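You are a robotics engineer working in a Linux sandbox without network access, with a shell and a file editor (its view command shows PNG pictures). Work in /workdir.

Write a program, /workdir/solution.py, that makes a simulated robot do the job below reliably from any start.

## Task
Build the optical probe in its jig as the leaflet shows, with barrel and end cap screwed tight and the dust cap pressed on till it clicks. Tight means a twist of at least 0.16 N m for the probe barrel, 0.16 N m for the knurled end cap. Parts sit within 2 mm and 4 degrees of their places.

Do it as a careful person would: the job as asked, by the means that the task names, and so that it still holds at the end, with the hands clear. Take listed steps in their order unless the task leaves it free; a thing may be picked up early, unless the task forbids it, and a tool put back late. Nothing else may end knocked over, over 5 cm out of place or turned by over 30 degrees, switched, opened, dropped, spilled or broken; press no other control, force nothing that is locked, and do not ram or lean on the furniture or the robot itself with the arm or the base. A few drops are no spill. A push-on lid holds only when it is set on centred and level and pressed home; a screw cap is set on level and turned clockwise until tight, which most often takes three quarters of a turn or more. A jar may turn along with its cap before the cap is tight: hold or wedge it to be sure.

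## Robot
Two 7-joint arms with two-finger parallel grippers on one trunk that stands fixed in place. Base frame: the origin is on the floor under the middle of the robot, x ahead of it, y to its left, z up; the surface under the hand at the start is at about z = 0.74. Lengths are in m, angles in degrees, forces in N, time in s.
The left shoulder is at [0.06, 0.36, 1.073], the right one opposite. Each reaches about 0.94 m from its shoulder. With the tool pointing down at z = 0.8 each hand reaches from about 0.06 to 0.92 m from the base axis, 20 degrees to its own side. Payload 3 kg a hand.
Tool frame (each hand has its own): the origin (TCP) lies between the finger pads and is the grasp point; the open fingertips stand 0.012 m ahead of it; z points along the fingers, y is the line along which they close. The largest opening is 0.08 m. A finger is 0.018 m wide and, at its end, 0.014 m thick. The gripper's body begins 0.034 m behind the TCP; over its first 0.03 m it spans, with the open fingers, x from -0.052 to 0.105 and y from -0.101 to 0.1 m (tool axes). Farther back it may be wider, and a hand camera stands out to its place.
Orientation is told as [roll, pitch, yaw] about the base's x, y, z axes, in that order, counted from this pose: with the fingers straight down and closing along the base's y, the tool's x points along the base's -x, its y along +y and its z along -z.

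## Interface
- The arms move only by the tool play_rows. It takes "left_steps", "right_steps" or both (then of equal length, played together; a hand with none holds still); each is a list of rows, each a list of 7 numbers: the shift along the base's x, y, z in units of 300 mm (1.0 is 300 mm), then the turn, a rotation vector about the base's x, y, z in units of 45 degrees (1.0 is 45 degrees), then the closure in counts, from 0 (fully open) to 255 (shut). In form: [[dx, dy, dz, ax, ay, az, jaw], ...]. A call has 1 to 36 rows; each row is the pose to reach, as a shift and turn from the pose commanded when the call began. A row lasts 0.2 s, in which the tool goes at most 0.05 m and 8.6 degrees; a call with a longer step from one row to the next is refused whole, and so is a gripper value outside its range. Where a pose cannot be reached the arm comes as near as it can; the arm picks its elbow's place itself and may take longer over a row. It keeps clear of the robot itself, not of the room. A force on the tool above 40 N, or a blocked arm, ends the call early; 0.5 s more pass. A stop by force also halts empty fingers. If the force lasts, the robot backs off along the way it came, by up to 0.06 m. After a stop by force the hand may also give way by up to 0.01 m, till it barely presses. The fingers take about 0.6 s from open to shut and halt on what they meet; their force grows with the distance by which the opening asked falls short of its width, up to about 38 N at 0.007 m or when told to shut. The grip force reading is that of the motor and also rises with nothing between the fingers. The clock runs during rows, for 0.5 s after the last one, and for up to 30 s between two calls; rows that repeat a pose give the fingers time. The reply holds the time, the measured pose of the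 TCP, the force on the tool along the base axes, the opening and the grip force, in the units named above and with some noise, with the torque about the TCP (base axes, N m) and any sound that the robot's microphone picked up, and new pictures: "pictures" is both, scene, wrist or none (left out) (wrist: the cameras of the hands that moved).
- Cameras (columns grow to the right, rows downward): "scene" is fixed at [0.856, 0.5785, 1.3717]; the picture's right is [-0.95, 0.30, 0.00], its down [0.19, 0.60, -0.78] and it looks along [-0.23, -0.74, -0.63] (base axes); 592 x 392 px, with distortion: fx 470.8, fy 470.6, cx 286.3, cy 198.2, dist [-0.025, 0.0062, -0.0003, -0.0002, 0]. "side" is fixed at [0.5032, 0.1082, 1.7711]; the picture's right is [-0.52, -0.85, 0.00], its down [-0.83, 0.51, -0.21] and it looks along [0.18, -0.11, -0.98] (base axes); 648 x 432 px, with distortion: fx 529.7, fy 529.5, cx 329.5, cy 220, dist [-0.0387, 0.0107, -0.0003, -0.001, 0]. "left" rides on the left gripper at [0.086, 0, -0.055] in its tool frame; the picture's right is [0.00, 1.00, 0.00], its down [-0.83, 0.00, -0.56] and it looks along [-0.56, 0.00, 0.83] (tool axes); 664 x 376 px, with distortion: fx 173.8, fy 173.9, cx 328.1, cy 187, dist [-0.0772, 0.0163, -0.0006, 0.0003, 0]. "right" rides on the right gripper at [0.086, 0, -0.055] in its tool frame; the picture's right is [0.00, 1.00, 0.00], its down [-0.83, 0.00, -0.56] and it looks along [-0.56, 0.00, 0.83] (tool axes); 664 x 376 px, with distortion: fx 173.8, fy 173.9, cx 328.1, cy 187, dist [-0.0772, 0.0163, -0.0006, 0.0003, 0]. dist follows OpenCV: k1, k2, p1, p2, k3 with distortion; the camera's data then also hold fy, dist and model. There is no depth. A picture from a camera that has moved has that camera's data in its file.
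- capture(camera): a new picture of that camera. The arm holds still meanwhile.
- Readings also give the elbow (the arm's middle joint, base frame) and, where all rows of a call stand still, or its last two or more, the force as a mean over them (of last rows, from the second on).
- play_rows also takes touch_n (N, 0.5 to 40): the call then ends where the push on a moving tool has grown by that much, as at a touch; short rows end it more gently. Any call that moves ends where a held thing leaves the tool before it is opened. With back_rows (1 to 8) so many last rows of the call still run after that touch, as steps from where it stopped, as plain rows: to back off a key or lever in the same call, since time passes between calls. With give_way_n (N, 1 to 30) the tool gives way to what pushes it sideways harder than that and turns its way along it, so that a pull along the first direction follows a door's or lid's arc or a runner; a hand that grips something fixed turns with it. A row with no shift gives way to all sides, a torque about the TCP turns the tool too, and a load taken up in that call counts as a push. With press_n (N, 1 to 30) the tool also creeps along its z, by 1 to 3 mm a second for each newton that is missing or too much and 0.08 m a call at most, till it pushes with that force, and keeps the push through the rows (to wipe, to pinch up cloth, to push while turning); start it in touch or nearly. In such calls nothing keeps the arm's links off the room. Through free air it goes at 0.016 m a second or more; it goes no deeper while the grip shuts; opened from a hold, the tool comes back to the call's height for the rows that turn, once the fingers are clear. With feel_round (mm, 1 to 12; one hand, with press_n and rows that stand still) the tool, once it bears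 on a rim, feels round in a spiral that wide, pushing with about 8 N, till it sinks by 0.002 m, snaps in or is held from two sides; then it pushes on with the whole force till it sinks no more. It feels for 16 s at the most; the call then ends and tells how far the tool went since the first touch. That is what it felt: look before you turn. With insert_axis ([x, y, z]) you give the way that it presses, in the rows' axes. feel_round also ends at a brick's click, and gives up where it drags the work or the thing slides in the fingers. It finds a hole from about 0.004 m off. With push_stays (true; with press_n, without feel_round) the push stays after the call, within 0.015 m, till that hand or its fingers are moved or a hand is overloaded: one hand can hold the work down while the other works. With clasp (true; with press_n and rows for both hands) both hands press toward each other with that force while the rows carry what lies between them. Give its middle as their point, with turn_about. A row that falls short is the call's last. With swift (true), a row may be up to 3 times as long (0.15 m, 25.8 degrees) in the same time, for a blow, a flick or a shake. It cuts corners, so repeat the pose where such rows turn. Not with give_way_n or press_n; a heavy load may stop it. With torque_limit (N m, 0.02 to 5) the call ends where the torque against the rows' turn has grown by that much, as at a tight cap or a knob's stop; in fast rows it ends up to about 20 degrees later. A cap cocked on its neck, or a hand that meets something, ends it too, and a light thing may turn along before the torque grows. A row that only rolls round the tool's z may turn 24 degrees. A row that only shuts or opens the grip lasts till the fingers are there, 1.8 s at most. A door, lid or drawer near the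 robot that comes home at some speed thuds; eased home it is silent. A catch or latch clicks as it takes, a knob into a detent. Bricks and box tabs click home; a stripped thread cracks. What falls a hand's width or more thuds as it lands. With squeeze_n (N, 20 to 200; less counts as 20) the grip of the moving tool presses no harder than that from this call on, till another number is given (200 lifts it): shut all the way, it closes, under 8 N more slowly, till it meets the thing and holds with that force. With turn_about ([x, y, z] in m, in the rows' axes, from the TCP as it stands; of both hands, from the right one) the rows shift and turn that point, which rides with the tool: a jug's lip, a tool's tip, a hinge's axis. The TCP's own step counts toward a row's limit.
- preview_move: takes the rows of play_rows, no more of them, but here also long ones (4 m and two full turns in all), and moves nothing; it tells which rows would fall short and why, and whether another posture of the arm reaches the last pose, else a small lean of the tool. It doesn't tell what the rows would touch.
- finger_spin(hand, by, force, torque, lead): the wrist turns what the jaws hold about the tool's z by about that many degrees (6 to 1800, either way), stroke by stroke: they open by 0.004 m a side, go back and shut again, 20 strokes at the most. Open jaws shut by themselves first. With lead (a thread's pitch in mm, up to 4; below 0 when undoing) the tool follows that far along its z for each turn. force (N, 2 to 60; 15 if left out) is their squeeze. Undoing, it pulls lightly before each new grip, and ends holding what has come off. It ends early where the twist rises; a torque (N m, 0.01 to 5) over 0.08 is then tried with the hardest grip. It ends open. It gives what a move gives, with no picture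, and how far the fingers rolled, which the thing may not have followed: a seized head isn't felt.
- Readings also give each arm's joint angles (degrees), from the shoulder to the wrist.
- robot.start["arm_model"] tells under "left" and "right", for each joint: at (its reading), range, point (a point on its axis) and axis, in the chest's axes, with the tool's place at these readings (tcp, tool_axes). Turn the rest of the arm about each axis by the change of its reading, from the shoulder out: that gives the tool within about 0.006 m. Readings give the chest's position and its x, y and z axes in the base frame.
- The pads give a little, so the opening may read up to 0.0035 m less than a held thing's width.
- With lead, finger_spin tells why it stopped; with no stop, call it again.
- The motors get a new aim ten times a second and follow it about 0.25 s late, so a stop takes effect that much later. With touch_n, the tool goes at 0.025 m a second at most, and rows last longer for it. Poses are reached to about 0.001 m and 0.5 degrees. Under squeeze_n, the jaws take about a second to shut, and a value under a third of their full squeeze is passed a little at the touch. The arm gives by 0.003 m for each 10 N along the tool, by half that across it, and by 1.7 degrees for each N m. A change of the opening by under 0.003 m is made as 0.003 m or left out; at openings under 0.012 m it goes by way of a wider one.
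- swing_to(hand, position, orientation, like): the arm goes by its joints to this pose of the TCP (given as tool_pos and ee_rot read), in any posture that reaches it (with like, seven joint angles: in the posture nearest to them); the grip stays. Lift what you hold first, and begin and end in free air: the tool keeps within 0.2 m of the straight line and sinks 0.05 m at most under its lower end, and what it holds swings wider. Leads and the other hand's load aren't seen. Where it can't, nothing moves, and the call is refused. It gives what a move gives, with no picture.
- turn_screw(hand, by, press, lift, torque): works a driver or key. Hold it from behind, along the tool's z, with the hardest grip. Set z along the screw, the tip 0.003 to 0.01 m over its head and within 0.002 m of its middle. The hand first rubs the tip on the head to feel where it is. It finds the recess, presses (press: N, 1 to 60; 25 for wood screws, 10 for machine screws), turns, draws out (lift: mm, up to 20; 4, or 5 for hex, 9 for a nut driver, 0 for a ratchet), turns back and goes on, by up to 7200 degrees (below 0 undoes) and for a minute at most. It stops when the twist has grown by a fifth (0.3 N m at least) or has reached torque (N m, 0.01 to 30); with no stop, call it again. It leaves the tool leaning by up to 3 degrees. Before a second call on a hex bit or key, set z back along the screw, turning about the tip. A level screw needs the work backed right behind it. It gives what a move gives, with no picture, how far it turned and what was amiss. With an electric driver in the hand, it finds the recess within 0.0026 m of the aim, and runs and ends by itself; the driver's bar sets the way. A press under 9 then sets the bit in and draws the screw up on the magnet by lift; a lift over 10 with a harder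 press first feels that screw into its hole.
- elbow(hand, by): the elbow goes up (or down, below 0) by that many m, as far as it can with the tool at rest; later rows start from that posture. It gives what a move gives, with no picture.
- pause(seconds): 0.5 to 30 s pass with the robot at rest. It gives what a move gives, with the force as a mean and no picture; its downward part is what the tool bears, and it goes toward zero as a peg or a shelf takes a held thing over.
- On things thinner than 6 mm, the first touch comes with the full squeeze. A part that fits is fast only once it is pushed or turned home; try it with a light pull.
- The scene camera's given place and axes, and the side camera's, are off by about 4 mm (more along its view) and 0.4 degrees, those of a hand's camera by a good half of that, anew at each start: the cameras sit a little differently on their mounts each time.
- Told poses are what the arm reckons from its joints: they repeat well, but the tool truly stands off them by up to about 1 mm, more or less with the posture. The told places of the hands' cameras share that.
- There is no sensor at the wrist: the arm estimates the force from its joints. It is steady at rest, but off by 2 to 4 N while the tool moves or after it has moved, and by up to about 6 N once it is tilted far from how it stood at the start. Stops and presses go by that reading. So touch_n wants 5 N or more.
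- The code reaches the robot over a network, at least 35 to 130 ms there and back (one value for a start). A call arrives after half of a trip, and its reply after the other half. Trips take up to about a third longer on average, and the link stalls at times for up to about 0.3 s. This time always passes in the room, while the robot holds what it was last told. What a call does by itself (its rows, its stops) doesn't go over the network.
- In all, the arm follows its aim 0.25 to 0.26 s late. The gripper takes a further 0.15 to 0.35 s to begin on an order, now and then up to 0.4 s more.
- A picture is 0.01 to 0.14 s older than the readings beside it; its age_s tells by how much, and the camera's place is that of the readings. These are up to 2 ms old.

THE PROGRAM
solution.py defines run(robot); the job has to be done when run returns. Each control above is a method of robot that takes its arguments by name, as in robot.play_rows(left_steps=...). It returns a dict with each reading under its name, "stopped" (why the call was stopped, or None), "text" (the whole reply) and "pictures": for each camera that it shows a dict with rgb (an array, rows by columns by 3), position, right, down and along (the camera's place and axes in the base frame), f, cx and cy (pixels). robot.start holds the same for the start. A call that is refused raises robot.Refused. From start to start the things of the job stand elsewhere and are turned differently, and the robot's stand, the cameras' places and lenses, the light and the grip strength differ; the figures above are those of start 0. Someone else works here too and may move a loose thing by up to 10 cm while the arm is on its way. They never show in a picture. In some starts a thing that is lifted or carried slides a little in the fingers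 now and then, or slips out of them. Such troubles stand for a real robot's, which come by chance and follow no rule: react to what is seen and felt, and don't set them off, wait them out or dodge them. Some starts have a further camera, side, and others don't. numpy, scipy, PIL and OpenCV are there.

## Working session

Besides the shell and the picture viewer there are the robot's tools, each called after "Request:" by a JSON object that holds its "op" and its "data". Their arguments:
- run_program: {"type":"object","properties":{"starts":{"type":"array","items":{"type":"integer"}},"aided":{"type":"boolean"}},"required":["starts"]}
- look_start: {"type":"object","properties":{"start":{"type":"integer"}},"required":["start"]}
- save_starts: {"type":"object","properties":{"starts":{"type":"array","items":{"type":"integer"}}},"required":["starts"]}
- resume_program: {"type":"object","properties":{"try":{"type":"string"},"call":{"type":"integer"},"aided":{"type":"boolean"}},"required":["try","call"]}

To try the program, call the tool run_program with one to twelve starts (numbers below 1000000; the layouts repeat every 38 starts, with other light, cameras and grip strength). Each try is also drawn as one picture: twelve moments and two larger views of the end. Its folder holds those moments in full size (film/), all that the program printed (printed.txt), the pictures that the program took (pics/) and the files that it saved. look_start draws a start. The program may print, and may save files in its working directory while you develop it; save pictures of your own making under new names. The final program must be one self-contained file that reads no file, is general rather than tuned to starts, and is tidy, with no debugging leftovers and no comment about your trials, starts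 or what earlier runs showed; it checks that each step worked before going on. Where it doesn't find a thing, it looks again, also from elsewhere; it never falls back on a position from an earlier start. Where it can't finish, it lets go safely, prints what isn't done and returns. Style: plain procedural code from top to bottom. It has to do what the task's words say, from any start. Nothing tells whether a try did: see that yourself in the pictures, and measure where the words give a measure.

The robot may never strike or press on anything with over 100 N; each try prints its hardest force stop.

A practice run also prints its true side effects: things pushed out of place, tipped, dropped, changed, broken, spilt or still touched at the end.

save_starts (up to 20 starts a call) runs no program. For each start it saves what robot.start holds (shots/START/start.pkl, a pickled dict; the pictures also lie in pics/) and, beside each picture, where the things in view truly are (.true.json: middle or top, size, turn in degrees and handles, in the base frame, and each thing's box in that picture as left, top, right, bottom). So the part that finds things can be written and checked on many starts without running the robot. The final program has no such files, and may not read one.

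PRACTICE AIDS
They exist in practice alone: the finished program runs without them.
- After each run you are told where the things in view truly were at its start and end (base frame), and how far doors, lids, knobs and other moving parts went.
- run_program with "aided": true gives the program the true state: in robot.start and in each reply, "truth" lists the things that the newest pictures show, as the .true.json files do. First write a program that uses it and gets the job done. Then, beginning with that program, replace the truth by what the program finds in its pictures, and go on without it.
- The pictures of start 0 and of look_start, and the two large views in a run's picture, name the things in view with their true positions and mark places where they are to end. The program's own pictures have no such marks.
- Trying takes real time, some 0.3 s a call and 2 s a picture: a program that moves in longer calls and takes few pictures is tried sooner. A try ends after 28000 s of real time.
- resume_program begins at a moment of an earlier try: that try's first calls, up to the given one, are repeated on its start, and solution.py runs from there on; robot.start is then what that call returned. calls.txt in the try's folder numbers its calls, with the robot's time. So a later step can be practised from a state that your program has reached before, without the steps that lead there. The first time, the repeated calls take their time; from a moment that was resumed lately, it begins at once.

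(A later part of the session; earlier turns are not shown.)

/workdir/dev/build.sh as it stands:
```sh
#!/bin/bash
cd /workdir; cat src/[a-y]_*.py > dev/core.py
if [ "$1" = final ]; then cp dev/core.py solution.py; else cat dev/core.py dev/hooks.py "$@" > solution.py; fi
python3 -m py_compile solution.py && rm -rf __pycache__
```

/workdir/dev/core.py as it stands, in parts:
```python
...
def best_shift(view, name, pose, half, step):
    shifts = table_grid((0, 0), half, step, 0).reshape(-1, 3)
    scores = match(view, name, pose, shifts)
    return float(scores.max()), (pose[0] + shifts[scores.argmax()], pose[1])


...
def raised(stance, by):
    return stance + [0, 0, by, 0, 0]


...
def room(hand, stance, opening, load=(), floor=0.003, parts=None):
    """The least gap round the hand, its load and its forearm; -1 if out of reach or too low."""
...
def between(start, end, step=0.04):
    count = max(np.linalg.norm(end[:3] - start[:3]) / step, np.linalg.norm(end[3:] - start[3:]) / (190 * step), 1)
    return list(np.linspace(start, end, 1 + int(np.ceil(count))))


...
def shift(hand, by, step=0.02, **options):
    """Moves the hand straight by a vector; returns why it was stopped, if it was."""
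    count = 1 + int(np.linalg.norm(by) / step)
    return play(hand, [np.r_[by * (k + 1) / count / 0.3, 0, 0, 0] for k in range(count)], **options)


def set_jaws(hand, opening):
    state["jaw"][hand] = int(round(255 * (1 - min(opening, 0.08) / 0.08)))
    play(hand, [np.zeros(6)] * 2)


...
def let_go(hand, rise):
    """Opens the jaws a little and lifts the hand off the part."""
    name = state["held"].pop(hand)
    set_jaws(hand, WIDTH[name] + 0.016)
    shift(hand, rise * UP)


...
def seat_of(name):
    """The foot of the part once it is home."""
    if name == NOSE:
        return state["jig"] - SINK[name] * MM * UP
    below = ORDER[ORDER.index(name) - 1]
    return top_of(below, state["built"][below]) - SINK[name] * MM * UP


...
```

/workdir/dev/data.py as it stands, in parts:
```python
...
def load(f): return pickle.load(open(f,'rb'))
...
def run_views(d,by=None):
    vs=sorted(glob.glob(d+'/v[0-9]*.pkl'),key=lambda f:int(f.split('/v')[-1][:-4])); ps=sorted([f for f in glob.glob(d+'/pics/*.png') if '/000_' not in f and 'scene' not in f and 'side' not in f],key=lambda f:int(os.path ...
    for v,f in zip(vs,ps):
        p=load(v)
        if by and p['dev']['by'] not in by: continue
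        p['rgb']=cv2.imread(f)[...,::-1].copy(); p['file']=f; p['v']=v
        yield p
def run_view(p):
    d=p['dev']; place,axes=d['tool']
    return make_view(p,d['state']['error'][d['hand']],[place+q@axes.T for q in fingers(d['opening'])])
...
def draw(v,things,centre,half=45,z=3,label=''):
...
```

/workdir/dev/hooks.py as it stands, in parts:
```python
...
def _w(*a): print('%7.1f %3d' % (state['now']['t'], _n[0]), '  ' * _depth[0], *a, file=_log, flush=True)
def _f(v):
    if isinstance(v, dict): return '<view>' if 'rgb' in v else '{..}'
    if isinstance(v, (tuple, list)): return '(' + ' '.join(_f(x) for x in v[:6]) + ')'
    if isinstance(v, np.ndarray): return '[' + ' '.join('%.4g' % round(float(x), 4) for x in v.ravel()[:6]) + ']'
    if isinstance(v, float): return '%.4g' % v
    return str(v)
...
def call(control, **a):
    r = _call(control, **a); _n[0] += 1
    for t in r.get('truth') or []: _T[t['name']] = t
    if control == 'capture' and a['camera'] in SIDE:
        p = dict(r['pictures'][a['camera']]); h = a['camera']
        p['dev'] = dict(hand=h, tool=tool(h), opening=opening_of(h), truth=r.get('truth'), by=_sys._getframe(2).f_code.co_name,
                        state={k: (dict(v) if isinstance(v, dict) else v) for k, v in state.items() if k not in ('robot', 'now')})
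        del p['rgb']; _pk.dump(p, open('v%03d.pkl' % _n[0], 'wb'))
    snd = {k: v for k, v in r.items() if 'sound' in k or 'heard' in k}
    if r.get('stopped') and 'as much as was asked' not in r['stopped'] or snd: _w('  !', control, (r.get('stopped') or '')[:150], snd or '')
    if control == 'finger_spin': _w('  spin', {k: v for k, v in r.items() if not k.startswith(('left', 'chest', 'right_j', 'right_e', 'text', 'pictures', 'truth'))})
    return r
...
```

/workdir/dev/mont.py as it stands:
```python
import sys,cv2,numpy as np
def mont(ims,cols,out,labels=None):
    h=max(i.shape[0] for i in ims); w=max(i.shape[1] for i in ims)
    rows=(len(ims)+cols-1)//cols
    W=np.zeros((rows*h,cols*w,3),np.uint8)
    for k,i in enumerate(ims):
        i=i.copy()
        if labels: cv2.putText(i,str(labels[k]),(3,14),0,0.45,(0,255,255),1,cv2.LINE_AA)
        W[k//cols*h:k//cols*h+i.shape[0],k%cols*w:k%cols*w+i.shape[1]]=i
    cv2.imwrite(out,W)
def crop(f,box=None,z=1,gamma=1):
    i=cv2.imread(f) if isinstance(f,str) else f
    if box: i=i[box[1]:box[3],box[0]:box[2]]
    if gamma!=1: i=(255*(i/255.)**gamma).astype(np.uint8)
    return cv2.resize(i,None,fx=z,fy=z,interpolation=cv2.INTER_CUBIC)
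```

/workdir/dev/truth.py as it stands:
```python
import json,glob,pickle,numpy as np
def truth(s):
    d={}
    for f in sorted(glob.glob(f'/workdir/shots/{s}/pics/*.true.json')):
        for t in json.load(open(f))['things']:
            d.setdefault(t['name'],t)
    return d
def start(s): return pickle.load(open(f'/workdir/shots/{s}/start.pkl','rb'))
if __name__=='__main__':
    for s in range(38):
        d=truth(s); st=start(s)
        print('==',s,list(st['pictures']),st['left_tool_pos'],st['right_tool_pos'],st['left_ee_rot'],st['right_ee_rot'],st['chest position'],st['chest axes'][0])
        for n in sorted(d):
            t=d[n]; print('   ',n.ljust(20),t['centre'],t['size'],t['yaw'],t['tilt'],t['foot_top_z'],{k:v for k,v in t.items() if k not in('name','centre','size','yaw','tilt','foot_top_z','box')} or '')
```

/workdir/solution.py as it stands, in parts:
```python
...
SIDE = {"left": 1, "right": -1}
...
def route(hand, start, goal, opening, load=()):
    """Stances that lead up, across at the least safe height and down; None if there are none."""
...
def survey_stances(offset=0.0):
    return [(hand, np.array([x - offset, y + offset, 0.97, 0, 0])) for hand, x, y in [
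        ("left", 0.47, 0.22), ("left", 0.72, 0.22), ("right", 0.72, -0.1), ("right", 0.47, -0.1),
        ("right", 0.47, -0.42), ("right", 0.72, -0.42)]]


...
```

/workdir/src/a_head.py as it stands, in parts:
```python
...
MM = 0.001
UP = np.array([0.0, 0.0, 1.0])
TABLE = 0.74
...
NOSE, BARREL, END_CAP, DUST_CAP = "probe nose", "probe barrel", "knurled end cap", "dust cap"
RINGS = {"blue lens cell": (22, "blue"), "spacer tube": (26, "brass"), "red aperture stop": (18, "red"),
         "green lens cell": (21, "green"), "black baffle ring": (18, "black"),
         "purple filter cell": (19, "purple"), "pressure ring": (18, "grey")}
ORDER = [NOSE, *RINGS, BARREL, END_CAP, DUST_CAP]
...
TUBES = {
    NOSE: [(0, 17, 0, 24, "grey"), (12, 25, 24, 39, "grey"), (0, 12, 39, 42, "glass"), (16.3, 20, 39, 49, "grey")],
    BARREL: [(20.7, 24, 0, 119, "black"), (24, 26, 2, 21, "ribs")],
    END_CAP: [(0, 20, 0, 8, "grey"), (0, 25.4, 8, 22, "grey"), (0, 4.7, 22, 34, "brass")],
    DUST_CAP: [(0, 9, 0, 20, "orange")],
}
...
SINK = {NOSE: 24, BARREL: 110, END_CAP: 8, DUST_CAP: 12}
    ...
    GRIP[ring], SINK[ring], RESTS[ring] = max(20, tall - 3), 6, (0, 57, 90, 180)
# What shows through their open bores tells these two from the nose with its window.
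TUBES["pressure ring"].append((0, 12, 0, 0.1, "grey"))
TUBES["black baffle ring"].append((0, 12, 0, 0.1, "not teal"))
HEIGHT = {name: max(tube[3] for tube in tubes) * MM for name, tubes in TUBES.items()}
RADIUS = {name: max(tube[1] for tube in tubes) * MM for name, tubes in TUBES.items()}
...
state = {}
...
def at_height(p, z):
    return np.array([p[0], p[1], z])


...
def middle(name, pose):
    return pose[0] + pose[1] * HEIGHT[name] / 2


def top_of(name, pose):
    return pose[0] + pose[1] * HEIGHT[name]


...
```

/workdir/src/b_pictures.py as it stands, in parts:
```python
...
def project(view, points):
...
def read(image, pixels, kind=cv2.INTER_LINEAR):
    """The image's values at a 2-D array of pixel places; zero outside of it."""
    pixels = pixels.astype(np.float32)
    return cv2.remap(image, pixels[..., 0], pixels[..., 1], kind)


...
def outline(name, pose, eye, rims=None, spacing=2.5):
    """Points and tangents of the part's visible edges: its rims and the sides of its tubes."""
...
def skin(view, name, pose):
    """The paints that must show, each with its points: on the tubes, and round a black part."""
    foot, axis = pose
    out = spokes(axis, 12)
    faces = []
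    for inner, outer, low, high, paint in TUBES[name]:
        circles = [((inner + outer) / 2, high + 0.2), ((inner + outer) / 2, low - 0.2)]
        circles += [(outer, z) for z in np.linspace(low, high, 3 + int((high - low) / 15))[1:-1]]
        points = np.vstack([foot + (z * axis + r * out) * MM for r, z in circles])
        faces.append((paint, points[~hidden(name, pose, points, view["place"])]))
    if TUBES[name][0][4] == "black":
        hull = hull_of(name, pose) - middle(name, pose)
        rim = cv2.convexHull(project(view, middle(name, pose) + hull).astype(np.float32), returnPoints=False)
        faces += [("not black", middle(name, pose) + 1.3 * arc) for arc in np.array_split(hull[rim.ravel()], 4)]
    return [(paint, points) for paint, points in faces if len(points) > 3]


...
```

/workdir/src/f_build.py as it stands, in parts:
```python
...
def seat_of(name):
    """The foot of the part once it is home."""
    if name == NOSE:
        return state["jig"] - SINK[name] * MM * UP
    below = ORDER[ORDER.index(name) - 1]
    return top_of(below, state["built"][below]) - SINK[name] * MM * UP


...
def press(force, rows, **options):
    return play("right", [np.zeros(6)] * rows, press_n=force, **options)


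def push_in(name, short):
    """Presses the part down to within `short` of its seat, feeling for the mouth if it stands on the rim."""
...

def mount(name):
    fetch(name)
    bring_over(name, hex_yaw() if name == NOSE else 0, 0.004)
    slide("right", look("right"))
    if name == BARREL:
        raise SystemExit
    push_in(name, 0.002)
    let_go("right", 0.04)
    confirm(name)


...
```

View /workdir/start0/pics/000_scene.png

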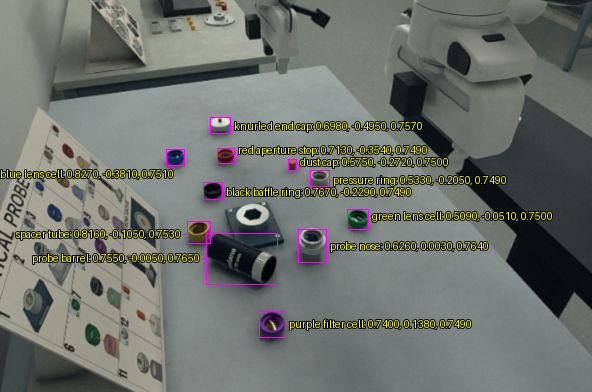

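```bash
cd /workdir && cat dev/t13.py dev/data.py && cat runs/014_start54/log.txt | head -60; ls runs/014_start54 | head -30; python3 -c "
import json
for t in json.load(open('shots/16/pics/000_side.true.json' if __import__('os').path.exists('shots/16/pics/000_side.true.json') else 'shots/16/pics/000_scene.true.json')): print(t)
"
```

```text
from data import *
ps=list(run_views('runs/014_start54')); p=ps[-1]; state.update(p['dev']['state'])
for p in ps[-5:]: print(p['dev']['hand'],p['dev']['tool'][0])
for h,s in survey_stances(0)+survey_stances(0.06)+survey_stances(-0.05)+[(h,np.array([0.42,0.55*SIDE[h],z,0,0])) for h in SIDE for z in (1.0,1.1)]: print(h,s,room(h,s,0.08),wrist_and_elbow(h,s))
import sys,glob,pickle,os; sys.path.insert(0,'/workdir/dev')
import core
from core import *
from truth import truth,start
np.set_printoptions(suppress=True,precision=3,linewidth=170)
def load(f): return pickle.load(open(f,'rb'))
def true_pose(t):
    n=t['name']; axis=leaning(t['yaw'],t['tilt']) if t['tilt']>3 else UP
    if t['tilt']<=3: return np.array([*t['centre'][:2],t['foot_top_z'][0]]),UP
    return np.array(t['centre'])-axis*HEIGHT[n]/2,axis
def tool_from(p):
    ax=np.column_stack([p['right'],p['down'],p['along']])
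    C=np.array([[0,1,0],[-0.829,0,-0.559],[-0.559,0,0.829]]).T
    R=ax@C.T; return np.array(p['position'])-R@CAMERA,R
def view_of(p,err=np.zeros(6),opening=0.08):
    place,axes=tool_from(p)
    return make_view(p,err,[place+q@axes.T for q in fingers(opening)])
def run_views(d,by=None):
    vs=sorted(glob.glob(d+'/v[0-9]*.pkl'),key=lambda f:int(f.split('/v')[-1][:-4])); ps=sorted([f for f in glob.glob(d+'/pics/*.png') if '/000_' not in f and 'scene' not in f and 'side' not in f],key=lambda f:int(os.path.basename(f).split('_')[0]))
    for v,f in zip(vs,ps):
        p=load(v)
        if by and p['dev']['by'] not in by: continue
        p['rgb']=cv2.imread(f)[...,::-1].copy(); p['file']=f; p['v']=v
        yield p
def run_view(p):
    d=p['dev']; place,axes=d['tool']
    return make_view(p,d['state']['error'][d['hand']],[place+q@axes.T for q in fingers(d['opening'])])
def samples():
    for s in range(38):
        st=start(s); T=truth(s)
        for h in ('left','right'): yield 's%d%s'%(s,h[0]),st['pictures'][h],T
    for d in sorted(glob.glob('/workdir/runs/008*')):
        for f in sorted(glob.glob(d+'/*.pkl')):
            if f.endswith('T.pkl'): continue
            p=load(f); yield d[-2:]+os.path.basename(f)[:-4],p,{t['name']:t for t in p['reading']['truth']}
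def draw(v,things,centre,half=45,z=3,label=''):
    u=project(v,np.array(centre)[None])[0]; x0,y0=int(u[0])-half,int(u[1])-half
    im=cv2.warpAffine(v['rgb'],np.float32([[z,0,-z*x0+(z-1)/2],[0,z,-z*y0+(z-1)/2]]),(2*half*z,2*half*z),flags=cv2.INTER_CUBIC)
    im=(255*(np.clip(im,0,255)/255)**0.7).astype(np.uint8)[...,::-1].copy()
    for n,pose in things:
        for q in project(v,outline(n,pose,v['place'],spacing=4)[0]):
            cv2.circle(im,(int(round((q[0]-x0)*z+(z-1)/2)),int(round((q[1]-y0)*z+(z-1)/2))),0,(0,255,255),-1)
    cv2.putText(im,label,(2,12),0,0.4,(0,255,0),1,cv2.LINE_AA)
    return im
J=load('/workdir/dev/jigs.pkl'); LF=load('/workdir/dev/leafs.pkl')
def setup(tag):
    s=int(''.join(c for c in tag[:3] if c.isdigit())) if tag[0]=='s' and tag[1].isdigit() else int(tag[:2].replace('t',''))
    state.update(leaflet=LF[s],jig=at_height(J[s],BOSS_TOP),built={},loose={},last={},held={},rests={n:(91,) if n==BARREL else (0,) for n in ORDER})
from mont import mont
    0.0   0  survey
   25.5  14    -> None prob:189 blue lens cell:MISSING spac:2 aper:2 lens:2 baff:1 filt:2 pres:450 prob:4 end:1 dust cap:MISSING
   25.5  14  measure_jig
   55.5  29    -> None [ 0.6107 -0.1     0.776 ] 30.1 [ 1.   0.1 -1.5  4.3  1.8 -5.6]
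   55.5  29  mount probe nose
   55.5  29    fetch probe nose
   55.5  29      locate probe nose
   59.9  31        -> ([0.6908 0.0992 0.74] [0 0 1]) truth err [192.8 -12.8   0.5] tilt 0/0
   59.9  31      take right probe nose [0.6908 0.0992 0.779 6.058 0]
   68.8  35        TROUBLE the probe nose is no longer where it was
   68.8  35  make_safe
   71.7  37  mount probe nose
   71.7  37    fetch probe nose
   71.7  37      locate probe nose
   75.2  39        hunt probe nose
  112.4  52        TROUBLE there is no free way for the right hand
  112.4  52  make_safe
  112.4  52  mount probe nose
  112.4  52    fetch probe nose
  112.4  52      locate probe nose
  112.4  52        TROUBLE there is no free way for the right hand
  112.4  52  make_safe
  112.4  52  mount probe nose
  112.4  52    fetch probe nose
  112.4  52      locate probe nose
  112.4  52        TROUBLE there is no free way for the right hand
  112.4  52  make_safe
calls.txt
film
film.png
log.txt
pics
printed.txt
solution.py
v003.pkl
v005.pkl
v008.pkl
v010.pkl
v012.pkl
v014.pkl
v017.pkl
v020.pkl
v023.pkl
v026.pkl
v029.pkl
v031.pkl
v035.pkl
v039.pkl
v041.pkl
v045.pkl
v048.pkl
v051.pkl
time_s
things
```

```bash
cd /workdir && cat > dev/t13.py <<'E'
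from data import *
ps=list(run_views('runs/014_start54')); p=ps[-1]; state.update(p['dev']['state'])
for p in ps[-5:]: print(p['dev']['hand'],p['dev']['tool'][0])
a=np.array([0.719,-0.1,0.97,0,0]); b=np.array([0.42,-0.55,1.0,0,0])
for s in between(a,b,0.02): print(s,room('right',s,0.08,(),0.06))
print(state['loose'], state['leaflet'])
E
cd dev && python3 t13.py; tail -12 ../runs/014_start54/calls.txt | cut -c1-250
```

```text
41 78.2 s capture
42 83.9 s play_rows
43 85.5 s play_rows
44 89.8 s play_rows
45 89.9 s capture
46 94.5 s play_rows
47 99.2 s play_rows
48 99.3 s capture
49 104.6 s play_rows
50 108.2 s play_rows
51 108.3 s capture
52 112.4 s play_rowsTraceback (most recent call last):
  File "/workdir/dev/t13.py", line 2, in <module>
    ps=list(run_views('runs/014_start54')); p=ps[-1]; state.update(p['dev']['state'])
                                              ~~^^^^
IndexError: list index out of range
```

```bash
cd /workdir && python3 dev/t13.py
```

```text
right [0.734 0.04  0.845]
right [0.734 0.04  0.886]
left [0.72 0.22 0.97]
right [ 0.719 -0.1    0.97 ]
left [0.47 0.22 0.97]
[ 0.719 -0.1    0.97   0.     0.   ] 0.15930079269696762
[ 0.708 -0.116  0.971  0.     0.   ] 0.1694455898011311
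[ 0.698 -0.132  0.972  0.     0.   ] 0.1795903869052946
[ 0.687 -0.148  0.973  0.     0.   ] 0.1886357560917359
[ 0.676 -0.164  0.974  0.     0.   ] 0.1880916078523908
[ 0.666 -0.18   0.975  0.     0.   ] 0.18857772463164713
[ 0.655 -0.196  0.976  0.     0.   ] 0.18990463217474274
[ 0.644 -0.213  0.978  0.     0.   ] 0.19217067482627473
[ 0.634 -0.229  0.979  0.     0.   ] 0.1956607812786765
[ 0.623 -0.245  0.98   0.     0.   ] 0.2005739438965243
[ 0.612 -0.261  0.981  0.     0.   ] 0.20687088526469016
[ 0.602 -0.277  0.982  0.     0.   ] 0.20878571428571424
[ 0.591 -0.293  0.983  0.     0.   ] 0.2101952319305822
[ 0.58  -0.309  0.984  0.     0.   ] 0.21321767569581485
[ 0.57  -0.325  0.985  0.     0.   ] 0.21791580109358596
[ 0.559 -0.341  0.986  0.     0.   ] 0.22418595611568035
[ 0.548 -0.357  0.987  0.     0.   ] 0.23036194685238728
[ 0.537 -0.373  0.988  0.     0.   ] 0.2339588422045046
[ 0.527 -0.389  0.989  0.     0.   ] 0.23776438643394973
[ 0.516 -0.405  0.99   0.     0.   ] 0.24280389436316122
[ 0.505 -0.421  0.991  0.     0.   ] 0.24850269827888063
[ 0.495 -0.438  0.992  0.     0.   ] 0.25524398780543195
[ 0.484 -0.454  0.994  0.     0.   ] 0.26312782584156785
[ 0.473 -0.47   0.995  0.     0.   ] 0.27207925629213914
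[ 0.463 -0.486  0.996  0.     0.   ] 0.2820143926273885
[ 0.452 -0.502  0.997  0.     0.   ] 0.2928458707734426
[ 0.441 -0.518  0.998  0.     0.   ] 0.3044871603990704
[ 0.431 -0.534  0.999  0.     0.   ] 0.31685556098456874
[ 0.42 -0.55  1.    0.    0.  ] 0.3298740360686265
{'probe barrel': (array([0.417, 0.222, 0.766]), array([ 0.981, -0.192, -0.017])), 'purple filter cell': (array([0.58 , 0.031, 0.74 ]), array([0., 0., 1.])), 'spacer tube': (array([0.746, 0.001, 0.74 ]), array([0., 0., 1.])), 'knurled end cap': (array([ 0.721, -0.304,  0.74 ]), array([0., 0., 1.])), 'black baffle ring': (array([ 0.647, -0.361,  0.74 ]), array([0., 0., 1.])), 'green lens cell': (array([ 0.62 , -0.214,  0.74 ]), array([0., 0., 1.])), 'pressure ring': (array([ 0.746, -0.103,  0.74 ]), array([0., 0., 1.])), 'red aperture stop': (array([ 0.723, -0.196,  0.74 ]), array([0., 0., 1.])), 'blue lens cell': (array([0.687, 0.105, 0.74 ]), array([0., 0., 1.]))} [ 0.804 -0.162  1.5  ]
```

```bash
cd /workdir && cat > dev/t13.py <<'E'
from data import *
ps=list(run_views('runs/014_start54')); p=ps[-1]; state.update(p['dev']['state'])
for off in (0,0.06,-0.05):
  for h,s in survey_stances(off):
    a=np.array([0.42,0.55*SIDE[h],1.0,0,0])
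    print(h,s,route(h,a,s,0.08) is not None, min(room(h,q,0.08,(),0.06) for q in between(a,s,0.02)))
E
python3 dev/t13.py; diff <(sed -n '/^def hunt/,/^def locate/p' runs/014_start54/solution.py) <(sed -n '/^def hunt/,/^def locate/p' solution.py); tail -5 runs/014_start54/printed.txt
```

```text
left [0.47 0.22 0.97 0.   0.  ] True 0.16864170002679454
left [0.72 0.22 0.97 0.   0.  ] True 0.15190613221674656
right [ 0.72 -0.1   0.97  0.    0.  ] True 0.15843506405845958
right [ 0.47 -0.1   0.97  0.    0.  ] True 0.2106912835788618
right [ 0.47 -0.42  0.97  0.    0.  ] True 0.24889064132144081
right [ 0.72 -0.42  0.97  0.    0.  ] True 0.16568943277147408
left [0.41 0.28 0.97 0.   0.  ] True 0.16570401583612537
left [0.66 0.28 0.97 0.   0.  ] True 0.20005088729530038
right [ 0.66 -0.04  0.97  0.    0.  ] True 0.18223426013882807
right [ 0.41 -0.04  0.97  0.    0.  ] True 0.24253075448988892
right [ 0.41 -0.36  0.97  0.    0.  ] True 0.2814270887295697
right [ 0.66 -0.36  0.97  0.    0.  ] True 0.18585248774766208
left [0.52 0.17 0.97 0.   0.  ] True 0.16737894205752224
left [0.77 0.17 0.97 0.   0.  ] True 0.10957183618492825
right [ 0.77 -0.15  0.97  0.    0.  ] True 0.11628212724446663
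right [ 0.52 -0.15  0.97  0.    0.  ] True 0.1887994000279692
right [ 0.52 -0.47  0.97  0.    0.  ] True 0.2283726803185802
right [ 0.77 -0.47  0.97  0.    0.  ] True 0.12353649595748109
3d2
<     near = state["last"].get(name, state["jig"])
5c4
<         update_map(look_at(at_height(near, TABLE), 0.2))
---
>         update_map([look_at(at_height(state["last"].pop(name), TABLE), 0.2)])
7,9c6,9
<         for hand, stance in sorted(survey_stances(offset), key=lambda one: apart(one[1] - [0.06, 0, 0, 0, 0], near)):
<             if name in state["loose"]:
<                 return
---
>         if name in state["loose"]:
>             return
>         views = []
>         for hand, stance in survey_stances(offset)[::-1]:
12,13c12,16
<                 update_map(look(hand))
<         state["rests"][name] = RESTS[name]
---
>                 views.append(look(hand))
>         update_map(views)
>         if name not in state["loose"]:
>             state["rests"][name] = RESTS[name]
>             update_map(views)
the probe nose is no longer where it was
there is no free way for the right hand
there is no free way for the right hand
there is no free way for the right hand
```

```bash
cd /workdir && cat >> dev/hooks.py <<'E'
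_route = route
def route(hand, start, goal, opening, load=()):
    r = _route(hand, start, goal, opening, load)
    if r is None and _sys._getframe(1).f_code.co_name == 'travel':
        z = max(start[2], goal[2]) + 0.03
        _w('NO ROUTE', hand, _f(start), _f(goal), np.array([room(hand, s, opening, load, 0.06) for s in between(raised(start, z - start[2]), raised(goal, z - goal[2]), 0.04)]).round(3))
    return r
E
dev/build.sh
```

```text
(no output)
```

Request:
{"op": "run_program", "data": {"starts": [54], "aided": true}}

```text
start 54: the program ran to its end; ended at 655 s after 299 calls; force stops 0; side effects: none; picture: runs/015_start54/film.png
truly, at the start (base frame, m): probe nose middle [0.498, 0.112, 0.764], turned 93.0 degrees; blue lens cell middle [0.688, 0.104, 0.751], turned 5.0 degrees; spacer tube middle [0.747, 0.001, 0.753], turned 103.0 degrees; red aperture stop middle [0.724, -0.196, 0.749], turned 80.0 degrees; green lens cell middle [0.62, -0.214, 0.75], turned -11.0 degrees; black baffle ring middle [0.647, -0.362, 0.749], turned 9.0 degrees; purple filter cell middle [0.58, 0.031, 0.749], turned 13.0 degrees; pressure ring middle [0.482, -0.466, 0.749], turned 71.0 degrees; probe barrel middle [0.477, 0.214, 0.765], turned -11.0 degrees; knurled end cap middle [0.721, -0.305, 0.757], turned -13.0 degrees; dust cap middle [0.747, -0.106, 0.75], turned 16.0 degrees; probe leaflet middle [0.901, -0.158, 0.873], turned -88.0 degrees
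truly, at the end (base frame, m): probe nose middle [0.61, -0.1, 0.776], turned 92.0 degrees; blue lens cell middle [0.611, -0.1, 0.806], turned 59.0 degrees; spacer tube middle [0.611, -0.099, 0.824], turned 90.0 degrees; red aperture stop middle [0.611, -0.099, 0.84], turned 65.0 degrees; green lens cell middle [0.612, -0.099, 0.853], turned -55.0 degrees; black baffle ring middle [0.613, -0.099, 0.867], turned 9.0 degrees; purple filter cell middle [0.58, 0.031, 0.749], turned 13.0 degrees; pressure ring middle [0.482, -0.466, 0.749], turned 71.0 degrees; probe barrel middle [0.477, 0.214, 0.765], turned -11.0 degrees; knurled end cap middle [0.721, -0.305, 0.757], turned -13.0 degrees; dust cap middle [0.747, -0.106, 0.75], turned 16.0 degrees
the black baffle ring does not show in its seat
the black baffle ring was not found
the black baffle ring was not found
the black baffle ring was not found
```

```bash
cd /workdir && cut -c1-260 runs/015_start54/log.txt
```

```text
    0.0   0  survey
   25.2  14    -> None prob:5 lens:2 spac:5 aper:1 lens:1 baff:1 filt:2 pres:0 prob:5 end:0 dust:1
   25.2  14  measure_jig
   72.8  29    -> None [ 0.6108 -0.0999  0.776 ] 30.3 [ 1.3  0.  -1.7  2.6  0.1 -8.5]
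   72.8  29  mount probe nose
   72.8  29    fetch probe nose
   72.8  29      locate probe nose
   78.5  31        -> ([0.4989 0.1123 0.74] [0 0 1]) truth err [0.9 0.3 0.5] tilt 0/0
   78.5  31      take right probe nose [0.4989 0.1123 0.779 2.101 0]
   96.8  42        -> None grasp ([0.0001 0 0.0391] [0.0017 0 -1]) seen (([-0.0028 0.0008 0.0396] [0.0314 -0 -0.9995]) 0.4334) o=0.0490
   96.8  42    hex_yaw
  112.9  54      -> 2.322 truth -0.3
  120.2  60    slide right <view>
  120.2  60      -> 0.000927 ([0.0007 -0.0003 -0.0006] 0.7416 0.4466 0.4334)
  120.2  60    push_in probe nose 0.002
  120.2  60      press 10 14
  124.0  61        -> None togo 20.0 [0.6115 -0.1001 0.8111 2.202 0.5] F[-3.0, -1.2, 8.2] o=0.0490
  124.0  61      press 10 12
  127.0  62        -> None togo 20.0 [0.6115 -0.1 0.8111 2.202 0.5] F[-2.9, -1.0, 8.2] o=0.0490
  127.0  62      press 12 3 feel_round=3
  133.8  63          ! play_rows stopped in row 3 (right hand): it sank and bears again, or is held from two sides; the commanded pose is now the measured one 
  133.8  63        -> stopped in row 3 (right hand): it sank and bears again, or is held from two sides; the commanded pose is now the measured one togo 0.3 [0.6102 -0.1003 0.7913 1.429 -3.3] F[0.7, -0.6, 3.1] o=0.0490
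  133.8  63      press 10 8
  136.0  64        -> None togo 0.2 [0.6104 -0.1002 0.7912 1.423 -3.3] F[-1.5, -1.4, 8.2] o=0.0490
  139.3  66    confirm probe nose
  141.5  68      -> None off [-0.25 -0.04] truth err [0.5 0.1 0.5] tilt 0/0
  141.5  68  mount blue lens cell
  141.5  68    fetch blue lens cell
  141.5  68      locate blue lens cell
  145.2  70        -> ([0.6889 0.105 0.74] [0 0 1]) truth err [0.9 1.  0. ] tilt 0/0
  145.2  70      take right blue lens cell [0.6889 0.105 0.76 -53.52 0]
  158.1  80        -> None grasp ([-0.0001 0 0.0197] [0.0035 -0 -1]) seen (([-0.0031 0.0012 0.0213] [0.0222 0 -0.9998]) 0.5365) o=0.0392
  167.0  86    slide right <view>
  167.0  86      -> 0.0007364 ([0.0002 -0.0007 -0.0003] 0.5608 0.5725 0.5365)
  167.0  86    push_in blue lens cell 0.002
  167.0  86      press 10 8
  169.6  87        -> None togo 0.2 [0.6105 -0.1001 0.8149 0 -0.1] F[-3.2, -1.9, 10.1] o=0.0392
  172.5  89    confirm blue lens cell
  174.7  91      -> None off [0.51 0.25] truth err [0.3 0.4 0. ] tilt 0/0
  174.7  91  mount spacer tube
  174.7  91    fetch spacer tube
  174.7  91      locate spacer tube
  181.8  94        -> ([0.7483 0.0007 0.74] [0 0 1]) truth err [ 1.3 -0.3  0. ] tilt 0/0
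  181.8  94      take right spacer tube [0.7483 0.0007 0.763 12.66 0]
  197.3 104        -> None grasp ([-0.0008 0 0.0231] [0.0052 0 -1]) seen (([-0.0025 0.0002 0.0238] [0.025 -0 -0.9997]) 0.5784) o=0.0392
  205.7 110    slide right <view>
  205.7 110      -> 0.000722 ([0.0006 0.0003 0.0003] 0.5511 0.6316 0.5784)
  205.7 110    push_in spacer tube 0.002
  205.7 110      press 10 8
  208.3 111        -> None togo -0.1 [0.6113 -0.0987 0.834 0.1 0.1] F[-1.1, -1.4, 9.5] o=0.0392
  211.9 113    confirm spacer tube
  214.2 115      -> None off [0.84 0.95] truth err [0.6 0.1 0. ] tilt 0/0
  214.2 115  mount red aperture stop
  214.2 115    fetch red aperture stop
  214.2 115      locate red aperture stop
  221.2 118        -> ([0.7248 -0.1963 0.74] [0 0 1]) truth err [ 0.8 -0.3  0. ] tilt 0/0
  221.2 118      take right red aperture stop [0.7248 -0.1963 0.76 13.84 0]
  236.8 128        -> None grasp ([0.0007 -0 0.0203] [-0.0035 0 -1]) seen (([-0.0014 -0 0.0221] [0.0154 -0 -0.9999]) 0.634) o=0.0389
  240.1 130    slide right <view>
  240.1 130      -> 0.0009429 ([0.0008 0.0004 -0.0002] 0.1102 0.6286 0.634)
  240.1 130    push_in red aperture stop 0.002
  240.1 130      press 10 8
  242.7 131        -> None togo -0.3 [0.6129 -0.0992 0.851 -0.4 0] F[-2.3, -1.3, 11.5] o=0.0389
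  245.8 133    confirm red aperture stop
  248.0 135      -> None off [0.93 0.78] truth err [ 0.7 -0.1  0. ] tilt 0/0
  248.0 135  mount green lens cell
  248.0 135    fetch green lens cell
  248.0 135      locate green lens cell
  251.0 137        -> ([0.6206 -0.2142 0.74] [0 0 1]) truth err [ 0.6 -0.2  0.5] tilt 0/0
  251.0 137      take right green lens cell [0.6206 -0.2142 0.76 44.58 0]
  262.9 145        -> None grasp ([0.0001 -0 0.0202] [-0.0017 -0 -1]) seen (([-0.003 -0.0002 0.0216] [0.0211 -0 -0.9998]) 0.566) o=0.0392
  266.9 147    slide right <view>
  266.9 147      -> 0.001387 ([0.0012 0.0007 -0.0002] 0.661 0.5248 0.566)
  266.9 147    push_in green lens cell 0.002
  266.9 147      press 10 8
  269.6 148        -> None togo 0.2 [0.6124 -0.0988 0.8634 0.1 0] F[-2.4, -0.8, 10.1] o=0.0392
  272.6 150    confirm green lens cell
  274.8 152      -> None off [1.82 0.91] truth err [0.6 0.  0.5] tilt 0/0
  274.8 152  mount black baffle ring
  274.8 152    fetch black baffle ring
  274.8 152      locate black baffle ring
  278.8 154        -> ([0.6473 -0.3612 0.74] [0 0 1]) truth err [0.3 0.8 0. ] tilt 0/0
  278.8 154      take right black baffle ring [0.6473 -0.3612 0.76 -0.1145 0]
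  287.9 161        -> None grasp ([-0.0002 0 0.0204] [0 0 -1]) seen (([-0.0034 0.0005 0.0223] [0.0273 -0 -0.9996]) 0.4772) o=0.0385
  296.9 167    slide right <view>
  296.9 167      -> 0.0002083 ([-0 -0 0.0002] 0.1104 0.4454 0.4772)
  296.9 167    push_in black baffle ring 0.002
  296.9 167      press 10 8
  299.6 168        -> None togo -0.1 [0.6134 -0.0988 0.8783 -0.299 -0.3] F[-1.8, -0.9, 9.9] o=0.0385
  302.6 170    confirm black baffle ring
  304.8 172      TROUBLE the black baffle ring does not show in its seat
  304.8 172  make_safe
  307.8 174  mount black baffle ring
  307.8 174    fetch black baffle ring
  307.8 174      locate black baffle ring
  307.8 174        hunt black baffle ring
  415.3 215          TROUBLE the black baffle ring was not found
  415.3 215  make_safe
  415.3 215  mount black baffle ring
  415.3 215    fetch black baffle ring
  415.3 215      locate black baffle ring
  415.3 215        hunt black baffle ring
  532.5 257          TROUBLE the black baffle ring was not found
  532.5 257  make_safe
  532.5 257  mount black baffle ring
  532.5 257    fetch black baffle ring
  532.5 257      locate black baffle ring
  532.5 257        hunt black baffle ring
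  655.1 299          TROUBLE the black baffle ring was not found
  655.1 299  make_safe
```

```bash
cd /workdir && cat > dev/t14.py <<'E'
from data import *
import sys
ims=[]
for p in run_views(sys.argv[1],sys.argv[2].split(',')):
    v=run_view(p); st=p['dev']['state']; state.update(st)
    n=ORDER[len(st['built'])]
    if n not in RINGS and n!=NOSE and len(sys.argv)<4: pass
    pose=(seat_of(n),UP)
    ims.append(draw(v,[],top_of(n,pose),half=60,z=2,label=os.path.basename(p['v'])+n))
mont(ims[:12],6,'view/a.png') if False else cv2.imwrite('view/a.png',np.vstack([np.hstack((ims+[ims[0]*0]*12)[i:i+6]) for i in range(0,min(len(ims),12),6)]))
E
python3 dev/t14.py runs/015_start54 look_at; cat dev/mont.py; python3 - <<'E'
import sys; sys.path.insert(0,'/workdir/dev')
from data import *
import os; os.chdir('/workdir')
ims=[]
for p in run_views('runs/015_start54'):
    n=int(os.path.basename(p['v'])[1:4])
    if n in (68,91,115,135,152,172,60,86,110,130,147,167):
        v=run_view(p); st=p['dev']['state']; state.update(st); name=ORDER[len(st['built'])]
        ims.append((p['dev']['by'],draw(v,[],top_of(name,(seat_of(name),UP)),half=60,z=2,label=str(n)+name)))
ims=[i for b,i in sorted(ims,key=lambda x:x[0])]
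cv2.imwrite('view/a.png',np.vstack([np.hstack(ims[i:i+6]) for i in (0,6)]))
E
```

```text
import sys,cv2,numpy as np
def mont(ims,cols,out,labels=None):
    h=max(i.shape[0] for i in ims); w=max(i.shape[1] for i in ims)
    rows=(len(ims)+cols-1)//cols
    W=np.zeros((rows*h,cols*w,3),np.uint8)
    for k,i in enumerate(ims):
        i=i.copy()
        if labels: cv2.putText(i,str(labels[k]),(3,14),0,0.45,(0,255,255),1,cv2.LINE_AA)
        W[k//cols*h:k//cols*h+i.shape[0],k%cols*w:k%cols*w+i.shape[1]]=i
    cv2.imwrite(out,W)
def crop(f,box=None,z=1,gamma=1):
    i=cv2.imread(f) if isinstance(f,str) else f
    if box: i=i[box[1]:box[3],box[0]:box[2]]
    if gamma!=1: i=(255*(i/255.)**gamma).astype(np.uint8)
    return cv2.resize(i,None,fx=z,fy=z,interpolation=cv2.INTER_CUBIC)
```

View /workdir/view/a.png

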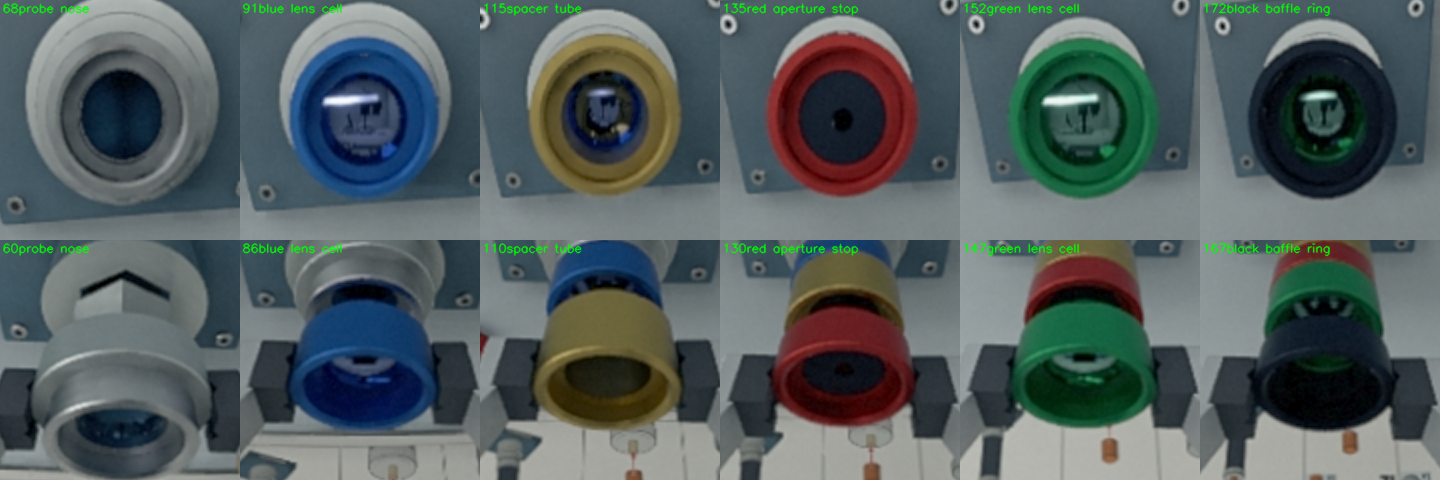

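```bash
cd /workdir && python3 - <<'E'
import re
def sub(f,a,b):
    s=open(f).read(); assert s.count(a)==1,(f,a,s.count(a)); open(f,'w').write(s.replace(a,b))
sub('src/a_head.py','''# What shows through their open bores tells these two from the nose with its window.
TUBES["pressure ring"].append((0, 12, 0, 0.1, "grey"))
TUBES["black baffle ring"].append((0, 12, 0, 0.1, "not teal"))
''','''# On the table, what shows through their open bores tells these two from the nose with its window.
BORES = {"pressure ring": [(0, 12, 0, 0.1, "grey")], "black baffle ring": [(0, 12, 0, 0.1, "not teal")]}
''')
sub('src/b_pictures.py','''    faces = []
    for inner, outer, low, high, paint in TUBES[name]:
''','''    faces, on_table = [], middle(name, pose)[2] < TABLE + 0.07
    for inner, outer, low, high, paint in TUBES[name] + BORES.get(name, []) * on_table:
''')
sub('src/b_pictures.py','''    if TUBES[name][0][4] == "black":''','''    if TUBES[name][0][4] == "black" and on_table:''')
sub('src/b_pictures.py','''middle(name, pose)[2] < TABLE + 0.07''','''bool(middle(name, pose)[2] < TABLE + 0.07)''')
sub('src/f_build.py','''    return top_of(below, state["built"][below]) - SINK[name] * MM * UP
''','''    top = top_of(below, state["built"][below])
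    off = at_height(top - state["jig"], 0)
    return top - off * min(1, MM / max(np.linalg.norm(off), 1e-6)) - SINK[name] * MM * UP
''')
sub('src/f_build.py','''    if name == BARREL:
        raise SystemExit
    push_in(name, 0.002)
    let_go("right", 0.04)
''','''    if name in (BARREL, END_CAP):
        push_in(name, 0.013 if name == BARREL else 0.010)
        screw_down(name)
    elif name == DUST_CAP:
        press(20, 20)
        let_go("right", 0.04)
    else:
        push_in(name, 0.002)
        let_go("right", 0.04)
''')
sub('src/f_build.py','''def mount(name):''','''def screw_down(name):
    del state["held"]["right"]
    for _ in range(3):
        reply = call("finger_spin", hand="right", by=720, force=25, torque=0.25, lead=2)
        if reply["stopped"]:
            break
    set_jaws("right", 0.07)
    shift("right", 0.04 * UP)


def mount(name):''')
sub('dev/hooks.py','''_w('  spin', {k: v for k, v in r.items() if not k.startswith(('left', 'chest', 'right_j', 'right_e', 'text', 'pictures', 'truth'))})''','''_w('  spin', {k: v for k, v in r.items() if not k.startswith(('left', 'chest', 'right_j', 'right_e', 'pictures', 'truth'))})''')
E
dev/build.sh
```

```text
(no output)
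```

Request:
{"op": "run_program", "data": {"starts": [54], "aided": true}}

```text
start 54: the program ran to its end; ended at 363 s after 213 calls; force stops 0; side effects: none; picture: runs/016_start54/film.png
truly, at the start (base frame, m): probe nose middle [0.498, 0.112, 0.764], turned 93.0 degrees; blue lens cell middle [0.688, 0.104, 0.751], turned 5.0 degrees; spacer tube middle [0.747, 0.001, 0.753], turned 103.0 degrees; red aperture stop middle [0.724, -0.196, 0.749], turned 80.0 degrees; green lens cell middle [0.62, -0.214, 0.75], turned -11.0 degrees; black baffle ring middle [0.647, -0.362, 0.749], turned 9.0 degrees; purple filter cell middle [0.58, 0.031, 0.749], turned 13.0 degrees; pressure ring middle [0.482, -0.466, 0.749], turned 71.0 degrees; probe barrel middle [0.477, 0.214, 0.765], turned -11.0 degrees; knurled end cap middle [0.721, -0.305, 0.757], turned -13.0 degrees; dust cap middle [0.747, -0.106, 0.75], turned 16.0 degrees; probe leaflet middle [0.901, -0.158, 0.873], turned -88.0 degrees
truly, at the end (base frame, m): probe nose middle [0.61, -0.1, 0.776], turned 30.0 degrees; blue lens cell middle [0.61, -0.1, 0.806], turned 44.0 degrees; spacer tube middle [0.61, -0.099, 0.824], turned 91.0 degrees; red aperture stop middle [0.61, -0.099, 0.84], turned 66.0 degrees; green lens cell middle [0.61, -0.099, 0.853], turned -56.0 degrees; black baffle ring middle [0.611, -0.1, 0.867], turned 10.0 degrees; purple filter cell middle [0.611, -0.1, 0.879], turned 37.0 degrees; pressure ring middle [0.482, -0.466, 0.749], turned 71.0 degrees; probe barrel middle [0.477, 0.214, 0.765], turned -11.0 degrees; knurled end cap middle [0.721, -0.305, 0.757], turned -13.0 degrees; dust cap middle [0.747, -0.106, 0.75], turned 16.0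 degrees
the probe nose is no longer where it was
the pressure ring is no longer where it was
the pressure ring is no longer where it was
the pressure ring is no longer where it was
the pressure ring is no longer where it was
```

```bash
cd /workdir; d=$(ls -d runs/* | tail -1); grep -E "confirm|off \[|TROUBLE|NO ROUTE|feel" $d/log.txt | cut -c1-150 | head -30; sed -n '/mount probe barrel/,$p' $d/log.txt | cut -c1-900
```

```text
   84.2  35        TROUBLE the probe nose is no longer where it was
  133.8  67      press 12 3 feel_round=3
  142.5  71    confirm probe nose
  144.7  73      -> None off [-0.27  0.18] truth err [0.4 0.2 0.5] tilt 0/0
  167.8  87    confirm blue lens cell
  170.1  89      -> None off [0.68 0.61] truth err [0.4 0.6 0. ] tilt 0/0
  203.1 108    confirm spacer tube
  205.4 110      -> None off [0.93 1.01] truth err [0.6 1.  0. ] tilt 0/0
  232.7 124    confirm red aperture stop
  234.9 126      -> None off [-0.04  1.31] truth err [0.6 0.3 0. ] tilt 0/0
  260.1 142    confirm green lens cell
  262.4 144      -> None off [0.14 0.97] truth err [ 0.8 -0.   0.5] tilt 0/0
  291.8 163    confirm black baffle ring
  294.1 165      -> None off [0.22 0.68] truth err [0.9 0.7 0. ] tilt 0/0
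  321.8 183    confirm purple filter cell
  324.1 185      -> None off [1.12 0.46] truth err [0.8 0.4 0.5] tilt 0/0
  333.0 190        TROUBLE the pressure ring is no longer where it was
  342.4 197        TROUBLE the pressure ring is no longer where it was
  351.6 204        TROUBLE the pressure ring is no longer where it was
  360.6 211        TROUBLE the pressure ring is no longer where it was
```

```bash
cd /workdir && cat > dev/t14.py <<'E'
from data import *
import sys
ims=[]
for d in sys.argv[1:]:
  for p in run_views(d,['take']):
    if p['dev']['state']['held']: continue
    v=run_view(p); st=p['dev']['state']; state.update(st); name=ORDER[len(st['built'])]
    pose=st['loose'][name]; sc,seen=best_shift(v,name,pose,0.008,0.001)
    pts,tg=outline(name,seen,v['place'],spacing=4)
    pa=[(pn,round(float(read(v['paint'][pn],project(v,f)[None]).mean()),2)) for pn,f in skin(v,name,seen)]
    print(os.path.basename(p['v']),name,round(sc,2),((seen[0]-pose[0])*1000).round(1),pa)
    ims.append(draw(v,[(name,pose)],middle(name,pose),half=50,z=2,label=os.path.basename(p['v'])+' %.2f'%sc))
mont(ims[:14],7,'view/a.png')
E
python3 dev/t14.py runs/016_start54
```

```text
v035.pkl probe nose 0.0 [-8.  2.  0.] [('grey', 1.0), ('glass', 0.0), ('grey', 1.0)]
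v046.pkl probe nose 0.69 [ 0. -1.  0.] [('grey', 1.0), ('glass', 0.9), ('grey', 0.99)]
v078.pkl blue lens cell 0.63 [0. 0. 0.] [('blue', 0.63), ('blue', 0.91)]
v095.pkl spacer tube 0.77 [-1.  0.  0.] [('brass', 0.89), ('brass', 0.96)]
v116.pkl red aperture stop 0.78 [0. 0. 0.] [('red', 0.97), ('red', 1.0)]
v131.pkl green lens cell 0.75 [ 0. -1.  0.] [('green', 0.99), ('green', 1.0)]
v149.pkl black baffle ring 0.63 [0. 0. 0.] [('black', 0.93), ('black', 0.98), ('not teal', 1.0), ('not black', 0.85), ('not black', 1.0), ('not black', 1.0), ('not black', 0.83)]
v170.pkl purple filter cell 0.73 [0. 0. 0.] [('purple', 0.92), ('purple', 0.99)]
v190.pkl pressure ring 0.42 [-6. -2.  0.] [('grey', 0.71), ('grey', 0.91), ('grey', 0.69)]
v197.pkl pressure ring 0.44 [-6. -2.  0.] [('grey', 0.72), ('grey', 0.94), ('grey', 0.67)]
v204.pkl pressure ring 0.42 [-6. -1.  0.] [('grey', 0.67), ('grey', 0.9), ('grey', 0.76)]
v211.pkl pressure ring 0.42 [-6.  1.  0.] [('grey', 0.71), ('grey', 0.8), ('grey', 0.8)]
```

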